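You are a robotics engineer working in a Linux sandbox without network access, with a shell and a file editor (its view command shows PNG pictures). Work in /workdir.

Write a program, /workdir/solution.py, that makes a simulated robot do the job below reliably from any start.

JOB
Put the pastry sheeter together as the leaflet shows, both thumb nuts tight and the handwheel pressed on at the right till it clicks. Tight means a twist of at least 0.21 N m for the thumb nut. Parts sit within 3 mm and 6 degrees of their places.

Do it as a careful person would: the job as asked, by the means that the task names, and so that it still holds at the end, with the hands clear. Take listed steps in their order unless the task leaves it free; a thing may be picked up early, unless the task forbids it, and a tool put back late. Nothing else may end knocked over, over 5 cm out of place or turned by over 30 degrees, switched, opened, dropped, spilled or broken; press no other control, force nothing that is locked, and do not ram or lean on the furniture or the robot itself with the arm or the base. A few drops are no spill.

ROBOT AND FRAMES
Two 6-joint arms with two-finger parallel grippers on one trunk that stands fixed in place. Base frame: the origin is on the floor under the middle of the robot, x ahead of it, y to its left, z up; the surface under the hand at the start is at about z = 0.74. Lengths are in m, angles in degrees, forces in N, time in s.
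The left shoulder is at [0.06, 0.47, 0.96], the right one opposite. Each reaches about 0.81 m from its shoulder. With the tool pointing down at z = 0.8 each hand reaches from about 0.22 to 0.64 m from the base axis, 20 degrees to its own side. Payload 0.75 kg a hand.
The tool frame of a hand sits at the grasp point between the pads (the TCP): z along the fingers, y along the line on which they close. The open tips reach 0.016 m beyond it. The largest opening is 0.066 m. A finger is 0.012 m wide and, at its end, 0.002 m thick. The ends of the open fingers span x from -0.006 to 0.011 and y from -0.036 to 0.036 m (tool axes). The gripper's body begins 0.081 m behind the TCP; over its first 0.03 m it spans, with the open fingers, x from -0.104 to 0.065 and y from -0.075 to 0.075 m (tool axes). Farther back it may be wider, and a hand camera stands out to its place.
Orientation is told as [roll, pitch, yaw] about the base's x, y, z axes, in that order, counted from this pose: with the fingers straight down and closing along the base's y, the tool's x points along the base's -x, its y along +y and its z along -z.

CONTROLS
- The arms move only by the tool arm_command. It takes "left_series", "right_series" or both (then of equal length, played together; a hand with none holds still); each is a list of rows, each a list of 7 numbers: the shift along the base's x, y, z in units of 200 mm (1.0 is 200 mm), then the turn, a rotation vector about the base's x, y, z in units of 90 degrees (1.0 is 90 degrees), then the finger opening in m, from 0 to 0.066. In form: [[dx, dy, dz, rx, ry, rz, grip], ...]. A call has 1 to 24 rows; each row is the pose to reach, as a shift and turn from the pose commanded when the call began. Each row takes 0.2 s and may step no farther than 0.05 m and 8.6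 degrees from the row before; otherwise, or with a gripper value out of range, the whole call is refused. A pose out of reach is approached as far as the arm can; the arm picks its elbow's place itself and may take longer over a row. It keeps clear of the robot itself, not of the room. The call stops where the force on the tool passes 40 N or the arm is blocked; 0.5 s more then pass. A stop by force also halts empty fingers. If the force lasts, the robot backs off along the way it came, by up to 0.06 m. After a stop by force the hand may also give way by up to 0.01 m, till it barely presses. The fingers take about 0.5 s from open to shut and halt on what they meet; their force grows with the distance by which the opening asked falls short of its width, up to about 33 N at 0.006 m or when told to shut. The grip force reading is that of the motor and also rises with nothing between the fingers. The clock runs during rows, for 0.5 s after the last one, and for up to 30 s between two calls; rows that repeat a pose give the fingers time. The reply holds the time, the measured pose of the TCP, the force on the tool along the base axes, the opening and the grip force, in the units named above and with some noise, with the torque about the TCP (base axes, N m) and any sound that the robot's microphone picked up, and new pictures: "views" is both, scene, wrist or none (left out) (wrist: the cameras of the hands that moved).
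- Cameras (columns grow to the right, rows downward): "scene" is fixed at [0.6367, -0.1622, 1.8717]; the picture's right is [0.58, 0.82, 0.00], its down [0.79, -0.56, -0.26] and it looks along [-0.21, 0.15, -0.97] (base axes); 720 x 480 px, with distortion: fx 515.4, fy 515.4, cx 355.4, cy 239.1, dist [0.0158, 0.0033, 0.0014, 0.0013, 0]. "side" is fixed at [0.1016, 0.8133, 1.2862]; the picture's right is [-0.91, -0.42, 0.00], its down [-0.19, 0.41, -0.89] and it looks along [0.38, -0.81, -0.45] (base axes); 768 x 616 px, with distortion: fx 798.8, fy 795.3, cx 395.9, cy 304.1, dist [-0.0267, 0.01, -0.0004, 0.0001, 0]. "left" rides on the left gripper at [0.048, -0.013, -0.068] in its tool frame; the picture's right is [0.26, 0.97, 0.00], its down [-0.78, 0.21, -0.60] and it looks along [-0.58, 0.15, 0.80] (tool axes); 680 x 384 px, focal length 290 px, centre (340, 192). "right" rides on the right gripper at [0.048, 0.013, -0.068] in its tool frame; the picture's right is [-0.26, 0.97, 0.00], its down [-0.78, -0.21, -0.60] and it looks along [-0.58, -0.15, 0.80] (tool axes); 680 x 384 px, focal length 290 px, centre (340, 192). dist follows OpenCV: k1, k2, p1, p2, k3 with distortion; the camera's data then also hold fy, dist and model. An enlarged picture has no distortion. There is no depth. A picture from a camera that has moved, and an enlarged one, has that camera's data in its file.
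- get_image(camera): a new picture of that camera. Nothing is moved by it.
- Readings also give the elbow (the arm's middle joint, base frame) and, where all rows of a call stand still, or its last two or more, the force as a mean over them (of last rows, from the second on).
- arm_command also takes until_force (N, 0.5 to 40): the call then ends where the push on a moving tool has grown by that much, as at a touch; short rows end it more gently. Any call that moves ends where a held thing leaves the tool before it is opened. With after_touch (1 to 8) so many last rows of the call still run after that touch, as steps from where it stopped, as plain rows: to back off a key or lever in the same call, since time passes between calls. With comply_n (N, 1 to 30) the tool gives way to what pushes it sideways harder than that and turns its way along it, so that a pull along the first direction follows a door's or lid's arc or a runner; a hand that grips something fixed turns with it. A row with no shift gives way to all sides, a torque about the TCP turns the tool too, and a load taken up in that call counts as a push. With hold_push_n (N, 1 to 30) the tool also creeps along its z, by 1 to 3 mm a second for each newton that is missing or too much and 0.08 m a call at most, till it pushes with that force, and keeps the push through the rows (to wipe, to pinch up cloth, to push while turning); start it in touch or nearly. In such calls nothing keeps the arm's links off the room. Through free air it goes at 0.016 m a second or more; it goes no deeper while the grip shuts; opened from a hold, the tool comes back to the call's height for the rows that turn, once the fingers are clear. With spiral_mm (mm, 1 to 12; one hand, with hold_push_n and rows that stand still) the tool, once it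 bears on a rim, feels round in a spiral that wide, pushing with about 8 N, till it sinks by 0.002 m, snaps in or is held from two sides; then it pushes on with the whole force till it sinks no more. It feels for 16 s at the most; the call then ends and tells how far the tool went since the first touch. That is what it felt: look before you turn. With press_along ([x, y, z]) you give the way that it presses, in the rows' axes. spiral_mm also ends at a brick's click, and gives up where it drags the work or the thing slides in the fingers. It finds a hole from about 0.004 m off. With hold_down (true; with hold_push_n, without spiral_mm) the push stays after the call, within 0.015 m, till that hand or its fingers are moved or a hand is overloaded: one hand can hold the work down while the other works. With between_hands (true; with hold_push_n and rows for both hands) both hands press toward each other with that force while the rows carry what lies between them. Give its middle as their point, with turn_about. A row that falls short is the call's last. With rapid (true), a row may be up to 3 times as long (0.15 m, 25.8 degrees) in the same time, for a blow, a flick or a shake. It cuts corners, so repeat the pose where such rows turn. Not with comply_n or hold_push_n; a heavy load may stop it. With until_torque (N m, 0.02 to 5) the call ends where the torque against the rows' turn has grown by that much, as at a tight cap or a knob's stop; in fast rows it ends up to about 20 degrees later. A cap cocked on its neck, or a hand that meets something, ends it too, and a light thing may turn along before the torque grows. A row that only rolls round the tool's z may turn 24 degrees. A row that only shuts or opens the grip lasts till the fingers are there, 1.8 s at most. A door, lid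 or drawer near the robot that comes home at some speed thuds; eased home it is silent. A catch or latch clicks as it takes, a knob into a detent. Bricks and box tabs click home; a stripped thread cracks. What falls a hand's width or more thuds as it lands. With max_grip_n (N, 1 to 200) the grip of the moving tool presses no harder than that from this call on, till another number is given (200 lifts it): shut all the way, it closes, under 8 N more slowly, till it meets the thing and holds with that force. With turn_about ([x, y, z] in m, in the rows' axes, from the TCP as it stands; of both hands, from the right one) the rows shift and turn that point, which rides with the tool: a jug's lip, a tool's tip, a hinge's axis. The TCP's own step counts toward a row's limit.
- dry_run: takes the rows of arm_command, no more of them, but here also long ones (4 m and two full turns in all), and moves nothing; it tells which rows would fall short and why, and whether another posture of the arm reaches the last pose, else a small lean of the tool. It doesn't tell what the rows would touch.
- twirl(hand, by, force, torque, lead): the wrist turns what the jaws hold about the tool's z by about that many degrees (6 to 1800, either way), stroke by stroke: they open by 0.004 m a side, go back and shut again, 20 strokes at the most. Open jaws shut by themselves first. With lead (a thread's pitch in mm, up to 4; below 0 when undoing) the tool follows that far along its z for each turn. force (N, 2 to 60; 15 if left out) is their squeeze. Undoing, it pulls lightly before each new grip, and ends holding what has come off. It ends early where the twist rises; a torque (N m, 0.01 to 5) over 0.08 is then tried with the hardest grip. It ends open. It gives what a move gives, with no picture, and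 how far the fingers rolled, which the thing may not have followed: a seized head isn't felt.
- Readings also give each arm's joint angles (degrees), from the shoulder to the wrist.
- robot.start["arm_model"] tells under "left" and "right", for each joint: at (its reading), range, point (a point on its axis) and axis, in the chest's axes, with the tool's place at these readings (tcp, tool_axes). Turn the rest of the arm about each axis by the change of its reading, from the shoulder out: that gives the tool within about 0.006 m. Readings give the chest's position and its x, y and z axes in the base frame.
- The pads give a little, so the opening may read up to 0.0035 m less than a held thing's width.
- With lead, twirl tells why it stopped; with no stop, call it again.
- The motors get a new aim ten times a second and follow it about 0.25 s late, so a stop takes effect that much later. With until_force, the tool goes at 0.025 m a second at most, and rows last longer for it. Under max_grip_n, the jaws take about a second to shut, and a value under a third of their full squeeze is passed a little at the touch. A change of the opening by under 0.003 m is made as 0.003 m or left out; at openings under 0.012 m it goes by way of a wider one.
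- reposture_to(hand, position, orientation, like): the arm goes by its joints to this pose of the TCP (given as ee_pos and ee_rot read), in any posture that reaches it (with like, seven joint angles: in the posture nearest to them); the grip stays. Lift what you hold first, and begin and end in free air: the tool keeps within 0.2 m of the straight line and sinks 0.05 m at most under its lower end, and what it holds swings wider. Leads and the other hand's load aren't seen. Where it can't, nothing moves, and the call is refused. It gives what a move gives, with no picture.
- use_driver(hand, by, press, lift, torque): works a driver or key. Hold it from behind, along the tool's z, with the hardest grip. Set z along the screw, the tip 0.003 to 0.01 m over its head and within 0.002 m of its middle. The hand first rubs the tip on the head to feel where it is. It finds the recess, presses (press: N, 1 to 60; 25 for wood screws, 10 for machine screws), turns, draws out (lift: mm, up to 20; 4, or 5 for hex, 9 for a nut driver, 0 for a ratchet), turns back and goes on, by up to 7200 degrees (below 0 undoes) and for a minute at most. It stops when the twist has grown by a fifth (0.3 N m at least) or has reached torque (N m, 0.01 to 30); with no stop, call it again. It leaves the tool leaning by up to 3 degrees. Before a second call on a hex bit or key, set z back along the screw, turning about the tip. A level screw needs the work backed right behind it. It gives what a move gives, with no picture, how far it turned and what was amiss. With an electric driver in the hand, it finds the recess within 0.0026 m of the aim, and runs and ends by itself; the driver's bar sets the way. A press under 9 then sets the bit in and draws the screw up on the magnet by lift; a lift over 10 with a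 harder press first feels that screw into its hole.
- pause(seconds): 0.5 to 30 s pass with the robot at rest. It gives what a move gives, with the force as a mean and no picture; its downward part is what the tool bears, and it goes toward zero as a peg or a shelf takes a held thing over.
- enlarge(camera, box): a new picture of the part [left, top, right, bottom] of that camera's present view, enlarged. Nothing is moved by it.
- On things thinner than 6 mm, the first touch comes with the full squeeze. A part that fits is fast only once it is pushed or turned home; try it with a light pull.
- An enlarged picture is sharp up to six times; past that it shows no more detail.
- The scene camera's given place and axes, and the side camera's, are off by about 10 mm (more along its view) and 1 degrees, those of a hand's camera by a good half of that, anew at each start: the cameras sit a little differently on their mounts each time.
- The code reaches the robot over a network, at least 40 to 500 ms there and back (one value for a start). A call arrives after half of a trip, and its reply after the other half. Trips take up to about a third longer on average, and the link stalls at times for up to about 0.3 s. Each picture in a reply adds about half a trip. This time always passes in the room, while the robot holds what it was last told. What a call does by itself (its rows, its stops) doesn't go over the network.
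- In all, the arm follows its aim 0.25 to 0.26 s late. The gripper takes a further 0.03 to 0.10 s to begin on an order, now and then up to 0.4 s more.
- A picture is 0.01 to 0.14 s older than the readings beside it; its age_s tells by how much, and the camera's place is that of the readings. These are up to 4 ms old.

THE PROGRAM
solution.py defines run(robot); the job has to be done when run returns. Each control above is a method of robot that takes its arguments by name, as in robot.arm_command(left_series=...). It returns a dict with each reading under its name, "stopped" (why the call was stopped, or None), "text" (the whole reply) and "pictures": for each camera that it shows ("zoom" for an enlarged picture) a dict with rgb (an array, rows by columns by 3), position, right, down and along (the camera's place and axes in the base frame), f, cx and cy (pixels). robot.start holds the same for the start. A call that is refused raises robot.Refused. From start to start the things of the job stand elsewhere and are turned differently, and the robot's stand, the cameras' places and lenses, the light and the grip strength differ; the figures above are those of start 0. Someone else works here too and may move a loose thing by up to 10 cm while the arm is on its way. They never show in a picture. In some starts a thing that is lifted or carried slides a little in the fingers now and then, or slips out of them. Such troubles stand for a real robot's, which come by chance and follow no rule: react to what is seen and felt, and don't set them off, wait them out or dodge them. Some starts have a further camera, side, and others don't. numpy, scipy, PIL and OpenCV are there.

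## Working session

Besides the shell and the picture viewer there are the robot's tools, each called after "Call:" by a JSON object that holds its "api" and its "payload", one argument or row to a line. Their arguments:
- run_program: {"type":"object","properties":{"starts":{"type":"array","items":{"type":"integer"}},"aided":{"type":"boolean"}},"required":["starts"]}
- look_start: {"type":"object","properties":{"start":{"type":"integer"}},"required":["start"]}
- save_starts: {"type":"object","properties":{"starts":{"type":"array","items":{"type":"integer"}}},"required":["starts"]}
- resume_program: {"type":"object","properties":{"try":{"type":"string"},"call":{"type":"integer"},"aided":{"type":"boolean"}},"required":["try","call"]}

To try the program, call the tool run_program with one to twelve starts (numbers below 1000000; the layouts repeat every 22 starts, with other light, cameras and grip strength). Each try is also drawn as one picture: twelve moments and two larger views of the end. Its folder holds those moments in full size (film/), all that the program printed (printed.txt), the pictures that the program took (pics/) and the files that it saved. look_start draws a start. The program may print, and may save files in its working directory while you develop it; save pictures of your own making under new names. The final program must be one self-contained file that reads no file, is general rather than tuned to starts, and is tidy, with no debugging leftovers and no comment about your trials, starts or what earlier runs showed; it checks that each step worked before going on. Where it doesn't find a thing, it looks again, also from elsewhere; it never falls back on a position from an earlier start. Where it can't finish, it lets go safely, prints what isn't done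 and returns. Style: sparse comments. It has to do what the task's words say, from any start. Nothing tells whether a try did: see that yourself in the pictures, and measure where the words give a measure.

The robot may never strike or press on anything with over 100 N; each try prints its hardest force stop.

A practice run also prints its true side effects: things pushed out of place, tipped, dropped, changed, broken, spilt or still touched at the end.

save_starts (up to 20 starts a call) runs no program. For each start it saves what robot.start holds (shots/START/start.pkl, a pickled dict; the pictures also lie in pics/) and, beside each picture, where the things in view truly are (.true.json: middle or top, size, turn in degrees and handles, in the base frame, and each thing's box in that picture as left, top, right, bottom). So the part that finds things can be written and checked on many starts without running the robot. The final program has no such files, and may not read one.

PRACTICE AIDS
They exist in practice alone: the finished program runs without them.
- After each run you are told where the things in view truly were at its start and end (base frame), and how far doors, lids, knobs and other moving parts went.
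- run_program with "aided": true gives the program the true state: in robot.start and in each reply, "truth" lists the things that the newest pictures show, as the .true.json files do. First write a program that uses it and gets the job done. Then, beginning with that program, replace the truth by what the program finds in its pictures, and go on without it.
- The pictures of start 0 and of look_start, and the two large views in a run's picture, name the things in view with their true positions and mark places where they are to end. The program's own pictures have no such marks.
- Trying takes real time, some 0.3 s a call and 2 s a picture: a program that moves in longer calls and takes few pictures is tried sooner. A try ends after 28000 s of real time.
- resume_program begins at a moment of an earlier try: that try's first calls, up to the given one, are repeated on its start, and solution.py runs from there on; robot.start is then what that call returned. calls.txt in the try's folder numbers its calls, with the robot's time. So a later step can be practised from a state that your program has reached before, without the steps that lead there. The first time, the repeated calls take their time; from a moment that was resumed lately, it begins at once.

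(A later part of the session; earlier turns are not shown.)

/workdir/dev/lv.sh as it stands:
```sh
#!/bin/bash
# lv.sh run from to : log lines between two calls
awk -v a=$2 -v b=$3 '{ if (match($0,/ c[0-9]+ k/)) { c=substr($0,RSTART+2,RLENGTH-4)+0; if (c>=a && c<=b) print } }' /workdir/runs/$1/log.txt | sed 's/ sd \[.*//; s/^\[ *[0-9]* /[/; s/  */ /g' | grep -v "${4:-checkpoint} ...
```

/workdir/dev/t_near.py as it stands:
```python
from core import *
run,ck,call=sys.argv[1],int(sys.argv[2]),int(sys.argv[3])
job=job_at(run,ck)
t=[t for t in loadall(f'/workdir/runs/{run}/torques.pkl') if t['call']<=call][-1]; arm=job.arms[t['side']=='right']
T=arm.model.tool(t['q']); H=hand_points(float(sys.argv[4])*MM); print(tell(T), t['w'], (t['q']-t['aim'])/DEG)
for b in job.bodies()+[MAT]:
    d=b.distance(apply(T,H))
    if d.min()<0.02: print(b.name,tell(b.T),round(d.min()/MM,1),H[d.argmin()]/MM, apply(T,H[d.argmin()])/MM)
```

```bash
cd /workdir; dev/lv.sh 031_start50 128 200 'checkpoint\|above\|identify\|sight' 160 | cut -c1-130 | head -40; cd dev;  python3 t_near.py 031_start50 $(ls ../runs/031_start50 | grep ck_ | sed 's/ck_//; s/.pkl//' | sort -n | awk '$1<140{c=$1} END{print c}') 142 20
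```

```text
[c129 k49] at grasp [ 0.81 -0.58 0.91 -0.28 -0.1 -0.02]
[c130 k49] shut 20.4 of 20.7 force 32.9 [ 0.81 -0.87 0.52 -0.38 -0.12 -0.02]
[c133 k49] feel 0.75 n 862 slip 1 [ 0.2 0.06 -0.53 0.18 -0.3 0.02]
[c133 k50] plan left lower bearing: left g240 w21 cost 2.8 via 0 [2.8] tilt [0] open 34 rel 9 
[c137 k51] feel 0.81 n 768 slip 1 [-0. -0.01 -0.02 0.01 0.13 0.01]
[c141 k52] peck [-0.51 -0.12 87.28 0.12 -0.03 -0.06]
[c142 k52] down 0 [ 0.51 -0.51 17.49 -0.14 -0.19 -0.12]
[c143 k52] down 5 [ 0.79 -0.61 17.51 -0.23 -0.39 0.09]
[c144 k52] down 12 [ 0.9 -0.74 17.56 -0.62 -0.6 0.2 ]
[c145 k52] down 20 [ 0.96 -0.8 17.68 -0.81 -0.71 0.3 ]
[c146 k52] TROUBLE the left lower bearing sticks on the way in
[c146 k52] == left lower bearing
[c149 k52] feel 0.83 n 869 slip 1 [-0.17 -0.12 0.21 0.76 -0.35 0.22]
[c149 k53] plan left lower bearing: left g240 w21 cost 6.7 via 0 [6.7] tilt [1] open 34 rel 9 
[c153 k54] feel 0.82 n 768 slip 1 [-0.05 -0.04 0.04 0.17 -0.08 0.04]
[c155 k55] peck [ 0.48 0.05 86.82 0.18 -0.03 0.01]
[c156 k55] down 0 [ 0.63 -0.57 17.15 -0.27 -0.2 0.25]
[c157 k55] down 5 [ 1.07 -0.67 17.29 -0.46 -0.51 0.16]
[c158 k55] down 12 [ 1.37 -0.83 17.32 -0.65 -0.71 0.27]
[c159 k55] down 20 [ 1.31 -1.1 17.34 -0.84 -0.82 0.27]
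[c160 k55] TROUBLE the left lower bearing sticks on the way in
[c160 k55] == left lower bearing
[c163 k55] feel 0.85 n 859 slip 1 [-0.24 -0.14 0.19 0.79 -0.47 0.21]
[c163 k56] plan left lower bearing: left g240 w21 cost 10.5 via 0 [10.5] tilt [2] open 34 rel 9 
[c167 k57] feel 0.84 n 764 slip 1 [-0.04 -0.05 0.03 0.19 -0.09 0.01]
[c169 k58] peck [-0.34 0.77 82.5 0.1 -0.1 -0.03]
[c170 k58] down 0 [ 0.77 -0.52 17.11 -0.06 -0.26 -0.03]
[c171 k58] down 5 [ 0.99 -0.56 17.16 -0.44 -0.48 0.07]
[c172 k58] down 12 [ 1.1 -0.61 17.19 -0.63 -0.68 0.18]
[c173 k58] down 20 [ 1.29 -0.78 17.22 -0.82 -0.89 0.18]
[c174 k58] TROUBLE the left lower bearing sticks on the way in
[c174 k58] == left lower bearing
[c177 k58] feel 0.84 n 851 slip 1 [-0.16 -0.02 0.11 0.16 -0.35 0.19]
[c177 k59] plan left lower bearing: left g240 w21 cost 13.1 via 1 [0.2, 0.4, 5.5] tilt [2] open 34 rel 0 p=[-30. 145. 0.] r=[ -0. 
[c182 k59] feel 0.80 n 853 slip 1 [ 0.05 -0.05 -0.05 0.01 -0.07 -0.18]
[c185 k60] set down [ 1.51 0.07 -0.7 -0.28 -0.39 -0.08]
[c188 k60] == left lower bearing
[c188 k60] plan left lower bearing: left g28 w21 cost 5.9 via 0 [0.4, 5.5] tilt [30, 30] open 34 rel 18 
[c192 k60] recheck lower bearing 0.75 0.75 n 593 p=[-28.4 144.6 -0.5] r=[ -0.2 0.2 -89.9] by [ 0.03 -0.31 -0.54]
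[c194 k61] at grasp [ 0.21 -0.69 1.21 0.22 -0.19 -0.07]
p=[-8.1 84.6 81.8] r=[-179.9    0.4   -0.2] [ 1.5  -3.6  19.    0.71  0.47  0.07] [-0.01 -0.35 -0.4  -0.06  1.01 -0.05]
frame p=[0. 0. 0.] r=[0. 0. 0.] 2.8 [ -2.2 -10.   16. ] [-10.23  94.66  65.76]
```

```bash
cd /workdir; ls; wc -l src/*
```

```text
__pycache__
dev
pics
runs
sheet.py
shots
solution.py
src
src_bak_ctx_0118
src_bak_ctx_0235
start0
v
    93 src/00_math.py
    27 src/05_dbg.py
   165 src/10_shape.py
   261 src/20_vision.py
   134 src/30_kin.py
    61 src/35_hand.py
   288 src/40_parts.py
    55 src/50_terrain.py
   365 src/60_arm.py
   238 src/70_find.py
   154 src/80_cell.py
   248 src/85_plan.py
   199 src/88_handling.py
   277 src/90_job.py
  2565 total
```

```bash
cd /workdir; cat src/90_job.py
```

```text
# ---------------------------------------------------------------- the job

PITCH = 1.25 * MM
TIGHT = 0.24
PATIENCE = 8


class Fitting:
    """A held part on its way into its seat; heights are distances still to go."""

    def __init__(self, arm, hold):
        self.arm, self.hold, self.seat, self.bias = arm, hold, hold.seat, np.zeros(3)

    def tool(self, height, lean=0.0):
        return pose(self.bias + self.seat.lean * lean - self.seat.way * height) @ self.hold.T @ inv(self.arm.load.T)

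    def height(self):
        ends = self.seat.kind.ends
        return ((apply(self.hold.T, ends) - apply(self.arm.tool @ self.arm.load.T, ends)) @ self.seat.way).max()

    def aim_off(self):
        """Shifts the aim against the way that the part has strayed from the seat's axis."""
        stray = offset(self.arm.tool @ self.arm.load.T, self.hold.T)[:3]
        self.bias = np.clip(-0.5 * stray, -1.2 * MM, 1.2 * MM) * ((self.seat.way == 0) & (self.seat.lean == 0))

    def error(self): #DBG
        return offset(self.arm.tool @ self.arm.load.T, self.hold.T) / UNITS #DBG

    def poise(self, height, lean):
        """Stops short of a gate, with the arm's heading right; the other joints move on the way in."""
        for _ in range(3):
            path = self.arm.trace([self.tool(height, lean)])
            self.arm.follow(path, 0.011)
            log('  above', self.error()) #DBG
            if abs(self.arm.q[0] - path[-1][0]) < 0.07 * DEG:
                break


class Job(Handling):

    def align(self, arm, seat, thorough=False):
        """Measures the sheeter and the held part in one shot, or the sheeter from aside if it is hidden."""
        shot = arm.shoot(np.vstack([arm.load_box(), arm.load_box() + seat.way * 0.03]))
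        if arm.sight(shot, [FRAME], self.bodies()) < 150 and thorough and self.peek(arm, shot):
            shot = arm.shoot(arm.load_box())
        self.feel_steady(arm, shot)

    def peek(self, arm, shot):
        """Steps aside to where the load hides least of the sheeter, sights that and comes back."""
        here, terrain, vantages = arm.tool, self.terrain(), []
        for step in itertools.product((-0.06, 0, 0.06), (-0.08, 0, 0.08), [0.025]):
            T = moved(here, np.array(step))
            if arm.postures(T[None])[1][0] < 4 and terrain.clearance(arm.outline(moved(T, -0.02 * Z), arm.opening)) == 4:
                aside = Shot(T @ arm.model.mount, shot.views[:1], shot.riders)
                vantages.append((len(aside.visible(shot.views[0], FRAME, self.bodies())[0]), T))
        if vantages:
            arm.line(moved(here, 0.012 * Z), max(vantages, key=lambda v: v[0])[1], pace=0.02)
            arm.sight(arm.shoot(FRAME.shape.vertices), [FRAME], self.bodies())
            arm.line(moved(here, 0.012 * Z), pace=0.02)
        return bool(vantages)

    def enter(self, fitting, gate):
        """Tries the part against the guides, lightly, until it slips in between them."""
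        arm, seat = fitting.arm, fitting.seat
        inside = max(gate - 7 * MM, fitting.hold.release - 3 * MM)
        fresh = fitting.height() < gate + 0.05
        for attempt in range(6):
            fitting.poise(gate + 6 * MM + 5 * norm(seat.lean), -2)
            if not fresh:
                self.align(arm, seat)
                if norm(np.cross(offset(fitting.tool(0, -2), arm.tool)[:3], seat.way)) > 1.2 * MM:
                    fitting.poise(gate + 6 * MM + 5 * norm(seat.lean), -2)
            ramp = []
            if seat.lean.any():
                arm.line(fitting.tool(gate + 3.5 * MM, -2), pace=0.004, free=False)
                ramp = [fitting.tool(gate + 1.5 * MM, 1.2)]
            arm.line(*ramp, fitting.tool(inside, 0.8), pace=0.004, free=False)
            log('  peck ', fitting.error()) #DBG
            if seat.kind.long:
                self.feel(arm, arm.shoot(arm.load_box()), True)
            if fitting.height() < gate - 2.5 * MM:
                fitting.bias = np.zeros(3)
                return
            fitting.aim_off()
            if norm(offset(fitting.tool(0), fitting.hold.tool)[3:]) > 8 * DEG:
                raise Trouble(f'the {seat.label} has turned in the fingers')
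            arm.line(moved(arm.tool, -0.008 * seat.way), fitting.tool(gate + 0.012 + 5 * norm(seat.lean), -2))
            fresh = attempt % 3 != 1
        raise Trouble(f'the {seat.label} does not enter')

    def slide_in(self, fitting):
        arm, seat = fitting.arm, fitting.seat
        for gate in seat.gates:
            self.enter(fitting, gate)
        if seat.label in STOP_AT: raise Halt() #DBG
        depth, aim = max(fitting.hold.release, seat.short), min(fitting.hold.release, fitting.height())
        fitting.bias = seat.snug * np.sign((fitting.hold.T[:3, 2] * X).round(2))
        for push in (0, 5, 12, 20):
            arm.line(fitting.tool(aim - push * MM), pace=0.004 if seat.short else 0.008, free=False)
            log('  down ', push, fitting.error()) #DBG
            if fitting.height() < depth + 2 * MM:
                return
        if fitting.height() > min(depth + 6 * MM, seat.gates[-1] - 3 * MM):
            raise Trouble(f'the {seat.label} sticks on the way in')

    def insert(self, arm, hold):
        seat, fitting = hold.seat, Fitting(arm, hold)
        clear = seat.gates[0] + 0.014
        arm.hover(fitting.tool(clear), self.terrain())
        self.align(arm, seat, True)
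        arm.heard.clear()
        seat.failures.append((arm, hold.tool))
        try:
            self.slide_in(fitting)
        except Trouble:
            arm.line(moved(arm.tool, -seat.way * max(clear - fitting.height(), 0.005)), free=False)
            raise
        part = self.let_go(arm, hold.opening)
        part.seat = seat
        self.inspect(arm, part, not seat.short or arm.clicked and not seat.way[2])

    def measure(self, shots, part, home):
        """Fits a part that was left at its seat. Returns the score, whether it sits right, and whether that is sure."""
        seat, others, best = part.seat, self.bodies(part), None
        gap = np.clip(seat.distance(part.T), 0, 0 if home else seat.gates[-1])
        expected = moved(seat.nearest(part.T), -seat.way * gap)
        for scale in (1, 3):
            part.T = expected
            prior = stiffness((1 + 2 * np.abs(seat.way)) * MM * scale, (2 + 10 * seat.axle) * DEG * scale)
            located = search(part, shots, [part], others, prior, 0.7 * MM * scale ** 0.5, 600 * scale, 2, 4)
            if best is None or located.score > best.score + 0.05:
                best = located
            if best.score > 0.65:
                break
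        part.T = best.T
        seated = seat.nearest(part.T)
        gap = np.clip(seat.distance(part.T), 0, 0 if home else seat.gates[-1] - 5.5 * MM)
        shift = norm(part.centre - apply(seated, part.shape.centre) + seat.way * gap)
        slant, spread = norm(offset(part.T, seated)[3:]), np.sqrt(np.trace(np.linalg.inv(best.information)[:3, :3]))
        log(f' inspect {seat.label} {best.score:.2f} n {best.count}', offset(part.T, seated) / UNITS, 'sd', np.sqrt(np.diag(np.linalg.inv(best.information))) / UNITS) #DBG
        keep('inspect', shots[-1], [part], others) #DBG
        upright = slant < (3.5 if not seat.short else 5.5 if home else 10) * DEG
        return best.score, best.score > 0.45 and shift < 2.4 * MM and upright, shift + 2 * spread < 3 * MM

    def inspect(self, arm, part, home):
        """Makes sure that a part is at home in its seat, or else that it is well on its way."""
        seat, shots = part.seat, []

        def rating(camera):
            sights = [unit(part.centre - T[:3, 3]) for T in [camera] + [s.T for s in shots]]
            aside = Shot(camera, shots[0].views[:1], shots[0].riders)
            seen = len(aside.visible(aside.views[0], part, self.bodies(), 2)[0])
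            return np.log(seen + 1) + 2 * norm(np.cross(sights[0], seat.way)) + norm(np.cross(sights[0], sights[1:]), axis=1).min()

        while arm:
            shots.append(arm.shoot(apply(seat.nearest(part.T), part.shape.vertices)))
            arm.sight(shots[-1], [FRAME], self.bodies())
            score, right, sure = self.measure(shots, part, home)
            if right and (sure or len(shots) > 1) or len(shots) > 2:
                break
            arm = self.look_at(part.centre, rating=rating)
        if not right:
            part.seat = None
            if score < 0.45:
                self.parts.remove(part)
            raise Trouble(f'the {seat.label} does not sit right')
        seat.done = home

    def twist(self, arm, tools, axis):
        """The twist that a nut holds out in a slow stroke, less the friction of the arm's joints."""
        arm.set_grip(0.04)
        arm.line(*tools[::-1], pace=0.02)
        readings = []
        for k in range(1, 13):
            arm.line(moved(tools[0], np.r_[0, 0, 0, -4 * k * DEG * Z], axis), free=False)
            readings.append(arm.wrench(axis)[1][2])
            if k == 3:
                arm.set_grip(0)
        arm.set_grip(0.04)
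        log('  twists', np.array(readings)) #DBG
        return np.mean(sorted(readings)[-2:]) - np.mean(readings[:3])

    def screw(self, nut):
        """Turns a nut down its stud until the pads slip on it."""
        seat = nut.seat
        arm, tools = widest_stroke(self, nut, seat)
        axis, height = seat.T[:3, 3], np.clip(seat.distance(nut.T), 0, seat.short + 1 * MM)
        gain, twists = PITCH * (len(tools) - 1) / 48, []
        self.take_turn(arm)
        arm.go(backed_off(moved(tools[-1], height * Z)), self.terrain(), 0.04)
        arm.sight(arm.shoot(), [FRAME], self.bodies())
        arm.reach(moved(tools[-1], height * Z), 2 * MM)
        while height > -1.5 * MM and not (len(twists) > 5 and min(twists[-2:]) > np.median(twists) + 0.1):
            height -= gain
            poses, path = pose(max(height, 0) * Z) @ tools, [arm.q]
            for T in poses[::-1]:
                path.insert(0, arm.readings(T, path[0]))
            arm.stroke(path[:-1], 0.04)
            if not arm.spans(28.5 * MM):
                break
            nut.T = moved(seat.T, max(height, 0) * Z)
            twists.append(arm.wrench(axis)[1][2])
        log(f'  strokes {len(twists)} h {height/MM:.1f} op {arm.opening/MM:.1f}', np.array(twists)) #DBG
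        twist = self.twist(arm, poses, axis)
        arm.line(backed_off(arm.tool))
        self.inspect(arm, nut, twist > TIGHT)
        if not seat.done:
            raise Trouble(f'the {seat.label} holds only {twist:.2f} N m')
        print(f'The {seat.label} holds {twist:.2f} N m.')

    def press_home(self, wheel):
        """Presses on the middle of the wheel, harder step by step, until it clicks."""
        arm, T = pressing_pose(self, wheel)
        self.take_turn(arm)
        arm.go(moved(T, -0.045 * Y), self.terrain(), 0)
        arm.sight(arm.shoot(), [FRAME], self.bodies())
        arm.reach(moved(T, -6 * MM * Y), 2 * MM)
        arm.heard.clear()
        try:
            arm.line(moved(T, (wheel.seat.distance(wheel.T) - wheel.seat.short) * Y), pace=0.004, free=False)
            for force in range(3, 37, 3):
                arm.press(moved(T, Y * max(offset(arm.tool, T)[1], 0)), force * Y)
                if arm.clicked or norm(offset(arm.tool, T)[:3:2]) > 7 * MM:
                    break
        finally:
            arm.line(arm.tool, moved(T, -0.045 * Y), free=False, grip=0)
        self.inspect(arm, wheel, arm.clicked)
        if not wheel.seat.done:
            raise Trouble('the handwheel has not clicked')
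        print('The handwheel has clicked.')

    def advance(self, seat):
        """Takes the next step towards filling a seat."""
        for part in self.parts:
            if part.seat is seat and seat.short:
                return self.screw(part) if seat.way[2] else self.press_home(part)
            if part.seat is seat:
                return self.inspect(self.look_at(part.centre), part, True)
        arm = next((a for a in self.arms if a.load), None) or self.fetch(seat)
        move = plan(self, arm.load, seat, arm) if arm.load.kind is seat.kind else None
        return self.insert(arm, move.end) if move and move.end.seat else self.set_down(arm, move)

    def fill(self, seat):
        troubles, upset = [], False
        for _ in range(20):
            log('==', seat.label) #DBG
            try:
                if upset:
                    upset = False
                    self.recover()
                upset = True
                self.advance(seat)
                upset = False
            except Trouble as trouble:
                log('TROUBLE', trouble) #DBG
                troubles.append(trouble)
            checkpoint(self) #DBG
            if seat.done:
                return
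            if len(troubles) > PATIENCE:
                raise troubles[-1]
        raise Trouble(f'the {seat.label} gets no nearer to its place')


def run(robot):
    job = Job(robot)
    try:
        job.set_up()
        job.find(*job.kinds.values())
        checkpoint(job) #DBG
        for seat in job.seats:
            job.fill(seat)
    except (Trouble, robot.Refused) as trouble:
        print(f'Giving up: {trouble}.')
    job.stand_back()
    undone = [seat.label for seat in job.seats if not seat.done]
    print(f'Not done: {", ".join(undone)}.' if undone else 'The sheeter is put together.')
```

```bash
cd /workdir; cat src/88_handling.py src/80_cell.py
```

```text
# ---------------------------------------------------------------- taking and leaving parts

class Handling(Workplace):

    def loose(self, kind):
        return [p for p in self.parts if p.kind is kind and not p.seat]

    def find(self, *kinds):
        """Looks for the missing parts of these kinds, first from the fixed camera and then from the hands."""
        self.hunt(self.overview(), 'scene', self.kinds.values())
        for x, y in itertools.product((-0.14, 0.07), (0.36, 0.12, -0.12, -0.36)):
            if not any(map(self.missing, kinds)):
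                break
            arm = self.look_at(np.array([x, y, 0]), (0.28, 0.4))
            if arm:
                self.hunt(arm.shoot(), arm.side, self.kinds.values())

    def look_at(self, place, distances=(0.17, 0.26), rating=lambda camera: -2 * camera[2, 2]):
        """Brings a free hand's camera to bear on a place from the pose that rates best. Returns that arm."""
        views = [(rating(camera) - 0.3 * cost - 0.3 * arm.parked, arm, q) for arm in self.arms if not arm.load
                 for q, cost, camera in self.viewpoints(arm, place, distances, 0.05)]
        if not views:
            return None
        _, arm, q = max(views, key=lambda v: v[0])
        self.take_turn(arm)
        arm.travel(q, self.terrain(), WIDE)
        return arm

    def recheck(self, arm, part):
        """Looks at a loose part from close by, and finds it again if it has moved a little."""
        kind, place = part.kind, part.centre
        shot = arm.shoot(around(place, min(kind.shape.radius, 0.06) + 0.006))
        others = self.bodies(part)
        located = search(part, [shot], [part], others, resting(part, 3 * MM, 3 * DEG, 2 * MM), 0.8 * MM, 800, 2, 4)
        if located.score < 0.65 and kind.long:
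            located = search(part, [shot], [part], others, resting(part, 10 * MM, 6 * DEG, 2 * MM), 1.2 * MM, 3000, 4, 4)
        merit, rank = appraise(shot, part, located, others, 0.75)
        log(f' recheck {part.name} {located.score:.2f} {merit:.2f} n {located.count}', tell(part.T), 'by', (part.centre - place) / MM) #DBG
        if merit < 0.6 or kind.small and place[2] < 0.03:
            other = identify(shot, kind, place, 0.016 if kind.small else 0.04, others, 0.7)
            log(f'   identify {other[1]:.2f} rank {other[0]:.2f} vs {rank:.2f}', other[2] and tell(other[2].T)) #DBG
            if other[0] > 1.03 * rank:
                merit, part.T = other[1], other[2].T
        keep('recheck', shot, [part], others) #DBG
        if merit < 0.42:
            self.parts.remove(part)
            raise Trouble(f'the {kind.name} is no longer where it was')

    def approach(self, part, seat, move):
        """Brings a hand near the part. Returns the move, or another that suits the part's true pose."""
        for _ in range(4):
            if not move:
                break
            self.take_turn(move.arm)
            near, terrain = backed_off(move.start.tool), self.terrain()
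            part.failures.append((move.arm, move.start.tool))
            move.arm.go(near, terrain, WIDE if terrain.clearance(apply(near, hand_points(WIDE))) == 4 else move.start.opening)
            part.failures.pop()
            self.recheck(move.arm, part)
            T, angle = part.kind.likeness(part.T, move.start.T)
            shift = norm(offset(T @ move.grasp.T, move.start.tool)[:3])
            if angle < 12 * DEG and shift < 8 * MM:
                cramped, move.start.opening = room(self.terrain(part), T @ move.grasp.T, move.grasp.width)
                if cramped < 3 or shift < 2 * MM and np.isfinite(cramped):
                    move.start.T = T
                    return move
            move = plan(self, part, seat)
        raise Trouble(f'the {part.name} keeps eluding the hand')

    def pick(self, part, move):
        arm, T = move.arm, move.start.T @ move.grasp.T
        part.failures.append((arm, T))
        arm.set_grip(move.start.opening)
        arm.line(moved(T, 0.7 * offset(backed_off(T), T)), moved(T, 1.0 * MM * Z))
        miss = arm.reach(T, 2.2 * MM, 4)
        log(f' at grasp', offset(arm.tool, T) / UNITS) #DBG
        if miss < 3.5 * MM:
            arm.set_grip(0)
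        log(f' shut {arm.opening/MM:.1f} of {move.grasp.width/MM:.1f} force', arm.reply[arm.side + '_gripper_force'], offset(arm.tool, T) / UNITS) #DBG
        if miss >= 3.5 * MM or not arm.spans(move.grasp.width):
            arm.set_grip(max(move.start.opening, min(arm.opening + 6 * MM, WIDE)))
            arm.line(backed_off(T))
            raise Trouble(f'the fingers missed the {part.name}')
        self.parts.remove(part)
        load = inv(arm.tool) @ move.start.T
        load[1, 3] -= (inv(arm.tool) @ T)[1, 3]
        arm.take(Part(part.kind, load), move.grasp.width)
        lifted = arm.above(moved(arm.tool, 0.04 * Z), self.terrain(), 1)
        arm.line(lifted, free=False)
        self.feel(arm, arm.shoot(arm.load_box()))
        return arm

    def fetch(self, seat):
        """Picks up a part for the seat, first one that lies askew in it. Returns the arm that holds it."""
        self.reserved = []
        if self.missing(seat.kind):
            self.find(seat.kind)
        if not self.loose(seat.kind):
            raise Trouble(f'no {seat.kind.name} is in sight')
        part = min(self.loose(seat.kind), key=lambda p: (norm(p.centre[:2] - seat.T[:2, 3]) > 0.04, p.tries // 2, -p.centre[1]))
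        part.tries += 1
        move = plan(self, part, seat)
        if not move and (arm := self.look_at(part.centre)):
            self.recheck(arm, part)
            move = plan(self, part, seat)
        if not move or move.cost > 3 * REGRASP:
            other, aside = make_room(self, part, seat, move.cost if move else np.inf)
            if other:
                return self.pick(other, self.approach(other, None, aside))
        if not move:
            raise Trouble(f'no grasp takes the {part.name} to its place')
        return self.pick(part, self.approach(part, seat, move))

    def feel(self, arm, shot, settled=False):
        """Finds how the part sits between the fingers. Returns how far it has shifted."""
        if arm.opening < 0.8 * MM:
            raise Trouble(f'the {arm.load.name} has slipped out')
        tool = shot.T @ inv(arm.model.mount)
        part, shots = Part(arm.load.kind, tool @ arm.load.T), [Shot(shot.T, shot.views, shot.riders[:1])]
        if part.kind.long and norm(part.centre[:2]) < 0.12:
            shots.append(self.witness(arm))
        start, best = part.T, None
        for slip, grain, count in ((0, 0.55, 300), (1, 0.7, 600), (4, 1.4, 1800), (8, 2, 3000)):
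            part.T = start
            located = search(part, shots, [part], self.bodies(), gripped(start, tool, slip, settled), grain * MM, count, 2, 4)
            if best is None or located.evidence > best.evidence + 7 * slip ** 0.5 + 0.015 * best.count:
                best = located
            if slip and best.score > max(0.65, arm.load.score - 0.1):
                break
        part.T = best.T
        log(f' feel {best.score:.2f} n {best.count} slip {slip}', offset(inv(tool) @ best.T, arm.load.T) / UNITS, 'sd', np.sqrt(np.diag(np.linalg.inv(best.information))) / UNITS) #DBG
        for s, tag in zip(shots, ('feel', 'witness')): keep(tag, s, [part], self.bodies()) #DBG
        if best.score < 0.3 and (best.count > 100 or not part.kind.long):
            raise Trouble(f'the {part.name} cannot be made out in the hand')
        arm.load.T, arm.load.score = inv(tool) @ best.T, best.score
        return norm(apply(best.T @ inv(start) @ tool, -0.07 * Z) - apply(tool, -0.07 * Z))

    def feel_steady(self, arm, shot):
        if self.feel(arm, shot, True) > 7 * MM:
            raise Trouble(f'the {arm.load.name} has shifted in the fingers')

    def let_go(self, arm, opening):
        """Opens the fingers and draws the hand back. Returns the part."""
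        part = Part(arm.load.kind, arm.tool @ arm.load.T)
        here = arm.tool
        arm.line(here, free=False)
        arm.set_grip(opening)
        arm.take(None, 0)
        self.parts.append(part)
        arm.line(backed_off(here), free=False)
        return part

    def set_down(self, arm, move=None):
        """Leaves the load on the mat, where the move ends or else where that is easiest."""
        move = move or plan(self, arm.load, None, arm)
        if not move:
            raise Trouble(f'there is no room to leave the {arm.load.name}')
        hold = move.end
        arm.hover(moved(hold.T @ inv(arm.load.T), 0.025 * Z), self.terrain())
        self.feel_steady(arm, arm.shoot(arm.load_box()))
        T = hold.T @ inv(arm.load.T)
        arm.reach(moved(T, 6 * MM * Z), 1.5 * MM, 2)
        arm.line(moved(T, -4 * MM * Z), pace=0.004, free=False)
        log(' set down', offset(arm.tool, T) / UNITS) #DBG
        part = self.let_go(arm, hold.opening)
        part.T = pose(part.T[:3, 3] * [1, 1, 0] + hold.T[2, 3] * Z, hold.T[:3, :3])

    def recover(self):
        """Draws the hands up into free air after trouble, and sees what they still hold."""
        for arm in self.arms:
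            arm.adrift = True
            if arm.load and not arm.spans(arm.width):
                arm.set_grip(0)
                if arm.opening < 0.8 * MM:
                    arm.take(None, 0)
                arm.width = arm.opening + 0.8 * MM
            if not arm.load and arm.opening > arm.grip + 4 * MM:
                arm.set_grip(arm.opening + 8 * MM)
            if not arm.parked:
                clear = arm.above(arm.tool, self.terrain(), 2)
                if clear[2, 3] > arm.tool[2, 3]:
                    arm.line(clear, free=False)
            if arm.load:
                self.feel(arm, arm.shoot(arm.load_box()), True)

    def stand_back(self):
        """Sets down whatever is still held and parks both arms."""
        for attempt in range(4):
            try:
                if attempt:
                    self.recover()
                for arm in self.arms:
                    if arm.load:
                        self.set_down(arm)
                return self.take_turn(None)
            except (Trouble, self.robot.Refused) as trouble:
                print(f'While standing back: {trouble}.')


# ---------------------------------------------------------------- the workplace

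def around(place, extent):
    return place + np.array(list(itertools.product((-extent, extent), (-extent, extent), (-0.015, 0.02))))


class Workplace:
    """The two arms and what is known of the things on the bench."""

    def __init__(self, robot):
        self.robot, self.kinds, self.parts = robot, make_kinds(), []
        self.seats = make_seats(self.kinds)
        self.scene, self.trunk, self.arms, self.reserved = None, None, [], []
        self.wide = View(robot.start['pictures']['scene'])

    def set_up(self):
        for name in ('scene', 'side', 'left', 'right'):
            picture = self.robot.start['pictures'].get(name)
            world = picture and find_mat(Shot(camera_pose(picture), [View(picture)]))
            if world is not None:
                break
        else:
            raise Trouble('the mat is not in sight')
        self.scene = inv(world) @ camera_pose(self.robot.start['pictures']['scene'])
        self.trunk = Body(TRUNK, inv(world), 'trunk')
        self.arms = [Arm(self.robot, side, inv(world)) for side in ('left', 'right')]
        for arm in self.arms:
            arm.synchronise()
        for arm in self.arms:
            self.calibrate(arm)
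            self.trunk.T = arm.model.base
            self.park(arm)

    def fixtures(self):
        return [FRAME, HOLDERS] + [p for p in self.parts if p.seat]

    def bodies(self, *without):
        return [b for b in [FRAME, HOLDERS] + self.parts if b not in without]

    def terrain(self, *without):
        return Terrain(self.bodies(*without) + [MAT, LEAFLET, self.trunk])

    def park(self, arm):
        if not arm.parked:
            arm.travel(arm.PARKED, self.terrain())

    def take_turn(self, arm):
        for other in self.arms:
            if other is not arm:
                self.park(other)

    def viewpoints(self, arm, target, distances, floor, count=1500):
        """Readings at which the hand's camera looks at target past the fingers, well above the level floor."""
        rng = np.random.default_rng(len(arm.model.sightings))
        sight = Rotation.from_euler('zyz', rng.uniform([-180, 0, -180], [180, 58, 180], (count, 3)), True).as_matrix()
        seen_at = np.column_stack([rng.uniform(-0.35, 0.35, count), rng.uniform(-0.38, -0.22, count), np.ones(count)])
        cameras = np.tile(np.eye(4), (count, 1, 1))
        cameras[:, :3, :3] = sight @ DOWN @ Rotation.from_rotvec(np.cross(unit(seen_at), Z)).as_matrix()
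        cameras[:, :3, 3] = target + sight[:, :, 2] * rng.uniform(*distances, (count, 1))
        tools = cameras @ inv(arm.model.mount)
        arm.fix = np.eye(4)
        q, cost = arm.postures(tools)
        terrain, found = self.terrain(), []
        for i in np.argsort(cost)[:min(np.isfinite(cost).sum(), 120)]:
            points = arm.outline(tools[i], WIDE)[::4]
            if points[:, 2].min() > floor and terrain.headroom(points)[-1] > 0.025:
                found.append((q[i], cost[i], cameras[i]))
        return found

    def calibrate(self, arm):
        """Looks at the sheeter's frame from many postures, each time from the least known."""
        landmarks, middle = [FRAME, MAT], 0.07 * Z
        corners = np.array(list(itertools.product((-0.1, 0.1), (-0.11, 0.11), (0, 0.15))))
        for _ in range(14):
            known = len(arm.model.sightings)
            if known >= 7:
                return
            views = self.viewpoints(arm, middle, (0.24, 0.42), 0.24 if known < 2 else 0.19)
            if not views:
                break
            if known < 2:
                views.sort(key=lambda v: v[1] + norm(v[0] - arm.q))
                q = next(v[0] for v in views if norm(v[0] - arm.q) > 0.3)
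            else:
                q = max(views, key=lambda v: np.linalg.slogdet(arm.model.doubt(v[0]))[1] - 0.3 * v[1])[0]
            self.take_turn(arm)
            arm.travel(q, self.terrain())
            arm.sight(arm.shoot(*[corners] * (known > 1)), landmarks, [FRAME], fresh=known < 4)
        if len(arm.model.sightings) < 4:
            raise Trouble(f'the {arm.side} hand does not see the sheeter')

    def missing(self, kind):
        return sum(s.kind is kind for s in self.seats) - sum(p.kind is kind for p in self.parts)

    def overview(self):
        """A shot of the whole bench from the fixed camera, with the arms out of the way."""
        self.take_turn(None)
        shot = Shot(self.scene, [View(self.robot.get_image(camera='scene')['pictures']['scene'])])
        locate_scene(shot, self.bodies())
        shot.views += close_up(self.robot, 'scene', shot, apply(FRAME.T, FRAME.shape.vertices))
        located = fit(shot, [shot], [FRAME, MAT], self.bodies(), 3 * MM, stiffness(0.02, 1 * DEG))
        log(f'overview {located.score:.2f}') #DBG
        keep('overview', shot, [FRAME, MAT], self.bodies()) #DBG
        self.scene = shot.T
        return shot

    def witness(self, arm):
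        """The fixed camera's close view of what the arm holds."""
        shot = Shot(self.scene, [self.wide], [Body(b.shape, inv(self.scene) @ b.T, b.name, b.margin) for b in arm.links()])
        shot.views = close_up(self.robot, 'scene', shot, apply(arm.tool @ arm.load.T, arm.load.shape.vertices))
        return shot

    def closer(self, shot, camera, points):
        return Shot(shot.T, shot.views[:1] + close_up(self.robot, camera, shot, points), shot.riders)

    def examine(self, shot, camera, kinds, place, radius, without=None):
        """Takes a closer picture of a place and names the part there, or returns None."""
        closer = self.closer(shot, camera, around(place, max(kind.shape.radius for kind in kinds) + radius))
        found = [identify(closer, kind, place, radius, self.bodies(without)) for kind in kinds]
        _, merit, part = max(found, key=lambda f: f[0])
        keep('examine', closer, [part] if part else [], self.bodies(without)) #DBG
        log(f' examine {camera}', (place / MM).round(), [(k.name, round(float(f[1]), 2)) for k, f in zip(kinds, found)], part and tell(part.T)) #DBG
        return part if merit > 0.5 else None

    def hunt(self, shot, camera, kinds):
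        """Adds the missing parts of these kinds that the shot shows."""
        for kind in sorted(kinds, key=lambda k: (k.holder is None, -k.shape.radius)):
            if self.missing(kind) and kind.holder is not None:
                part = Part(kind, kind.holder.copy())
                if self.confirm(self.closer(shot, camera, apply(part.T, part.shape.vertices)), part, 3 * MM) > 0.4:
                    self.parts.append(part)
            tried = []
            while self.missing(kind) and len(tried) < 5:
                places = (p for p, _ in patches(shot, kind, self.bodies())
                          if all(norm(p - t) > kind.shape.radius * 0.6 for t in tried))
                place = next(places, None)
                if place is None:
                    break
                tried.append(place)
                alike = [k for k in self.kinds.values() if self.missing(k) and k.small and k.colour == kind.colour]
                part = self.examine(shot, camera, alike if kind.small else [kind], place, 0.016 if kind.small else 0.05)
                if part:
                    self.parts.append(part)

    def confirm(self, shot, part, reach):
        """Fits a part that should be about where it was, and returns the merit of that."""
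        others = self.bodies(part)
        located = fit(part, [shot], [part], others, reach, resting(part, reach, 4 * DEG), gap=4)
        merit = located.score * tint(shot, part, others)
        log(f' confirm {part.name} {located.score:.2f} {merit:.2f} n {located.count}', tell(part.T)) #DBG
        keep('confirm', shot, [part], others) #DBG
        return merit
```

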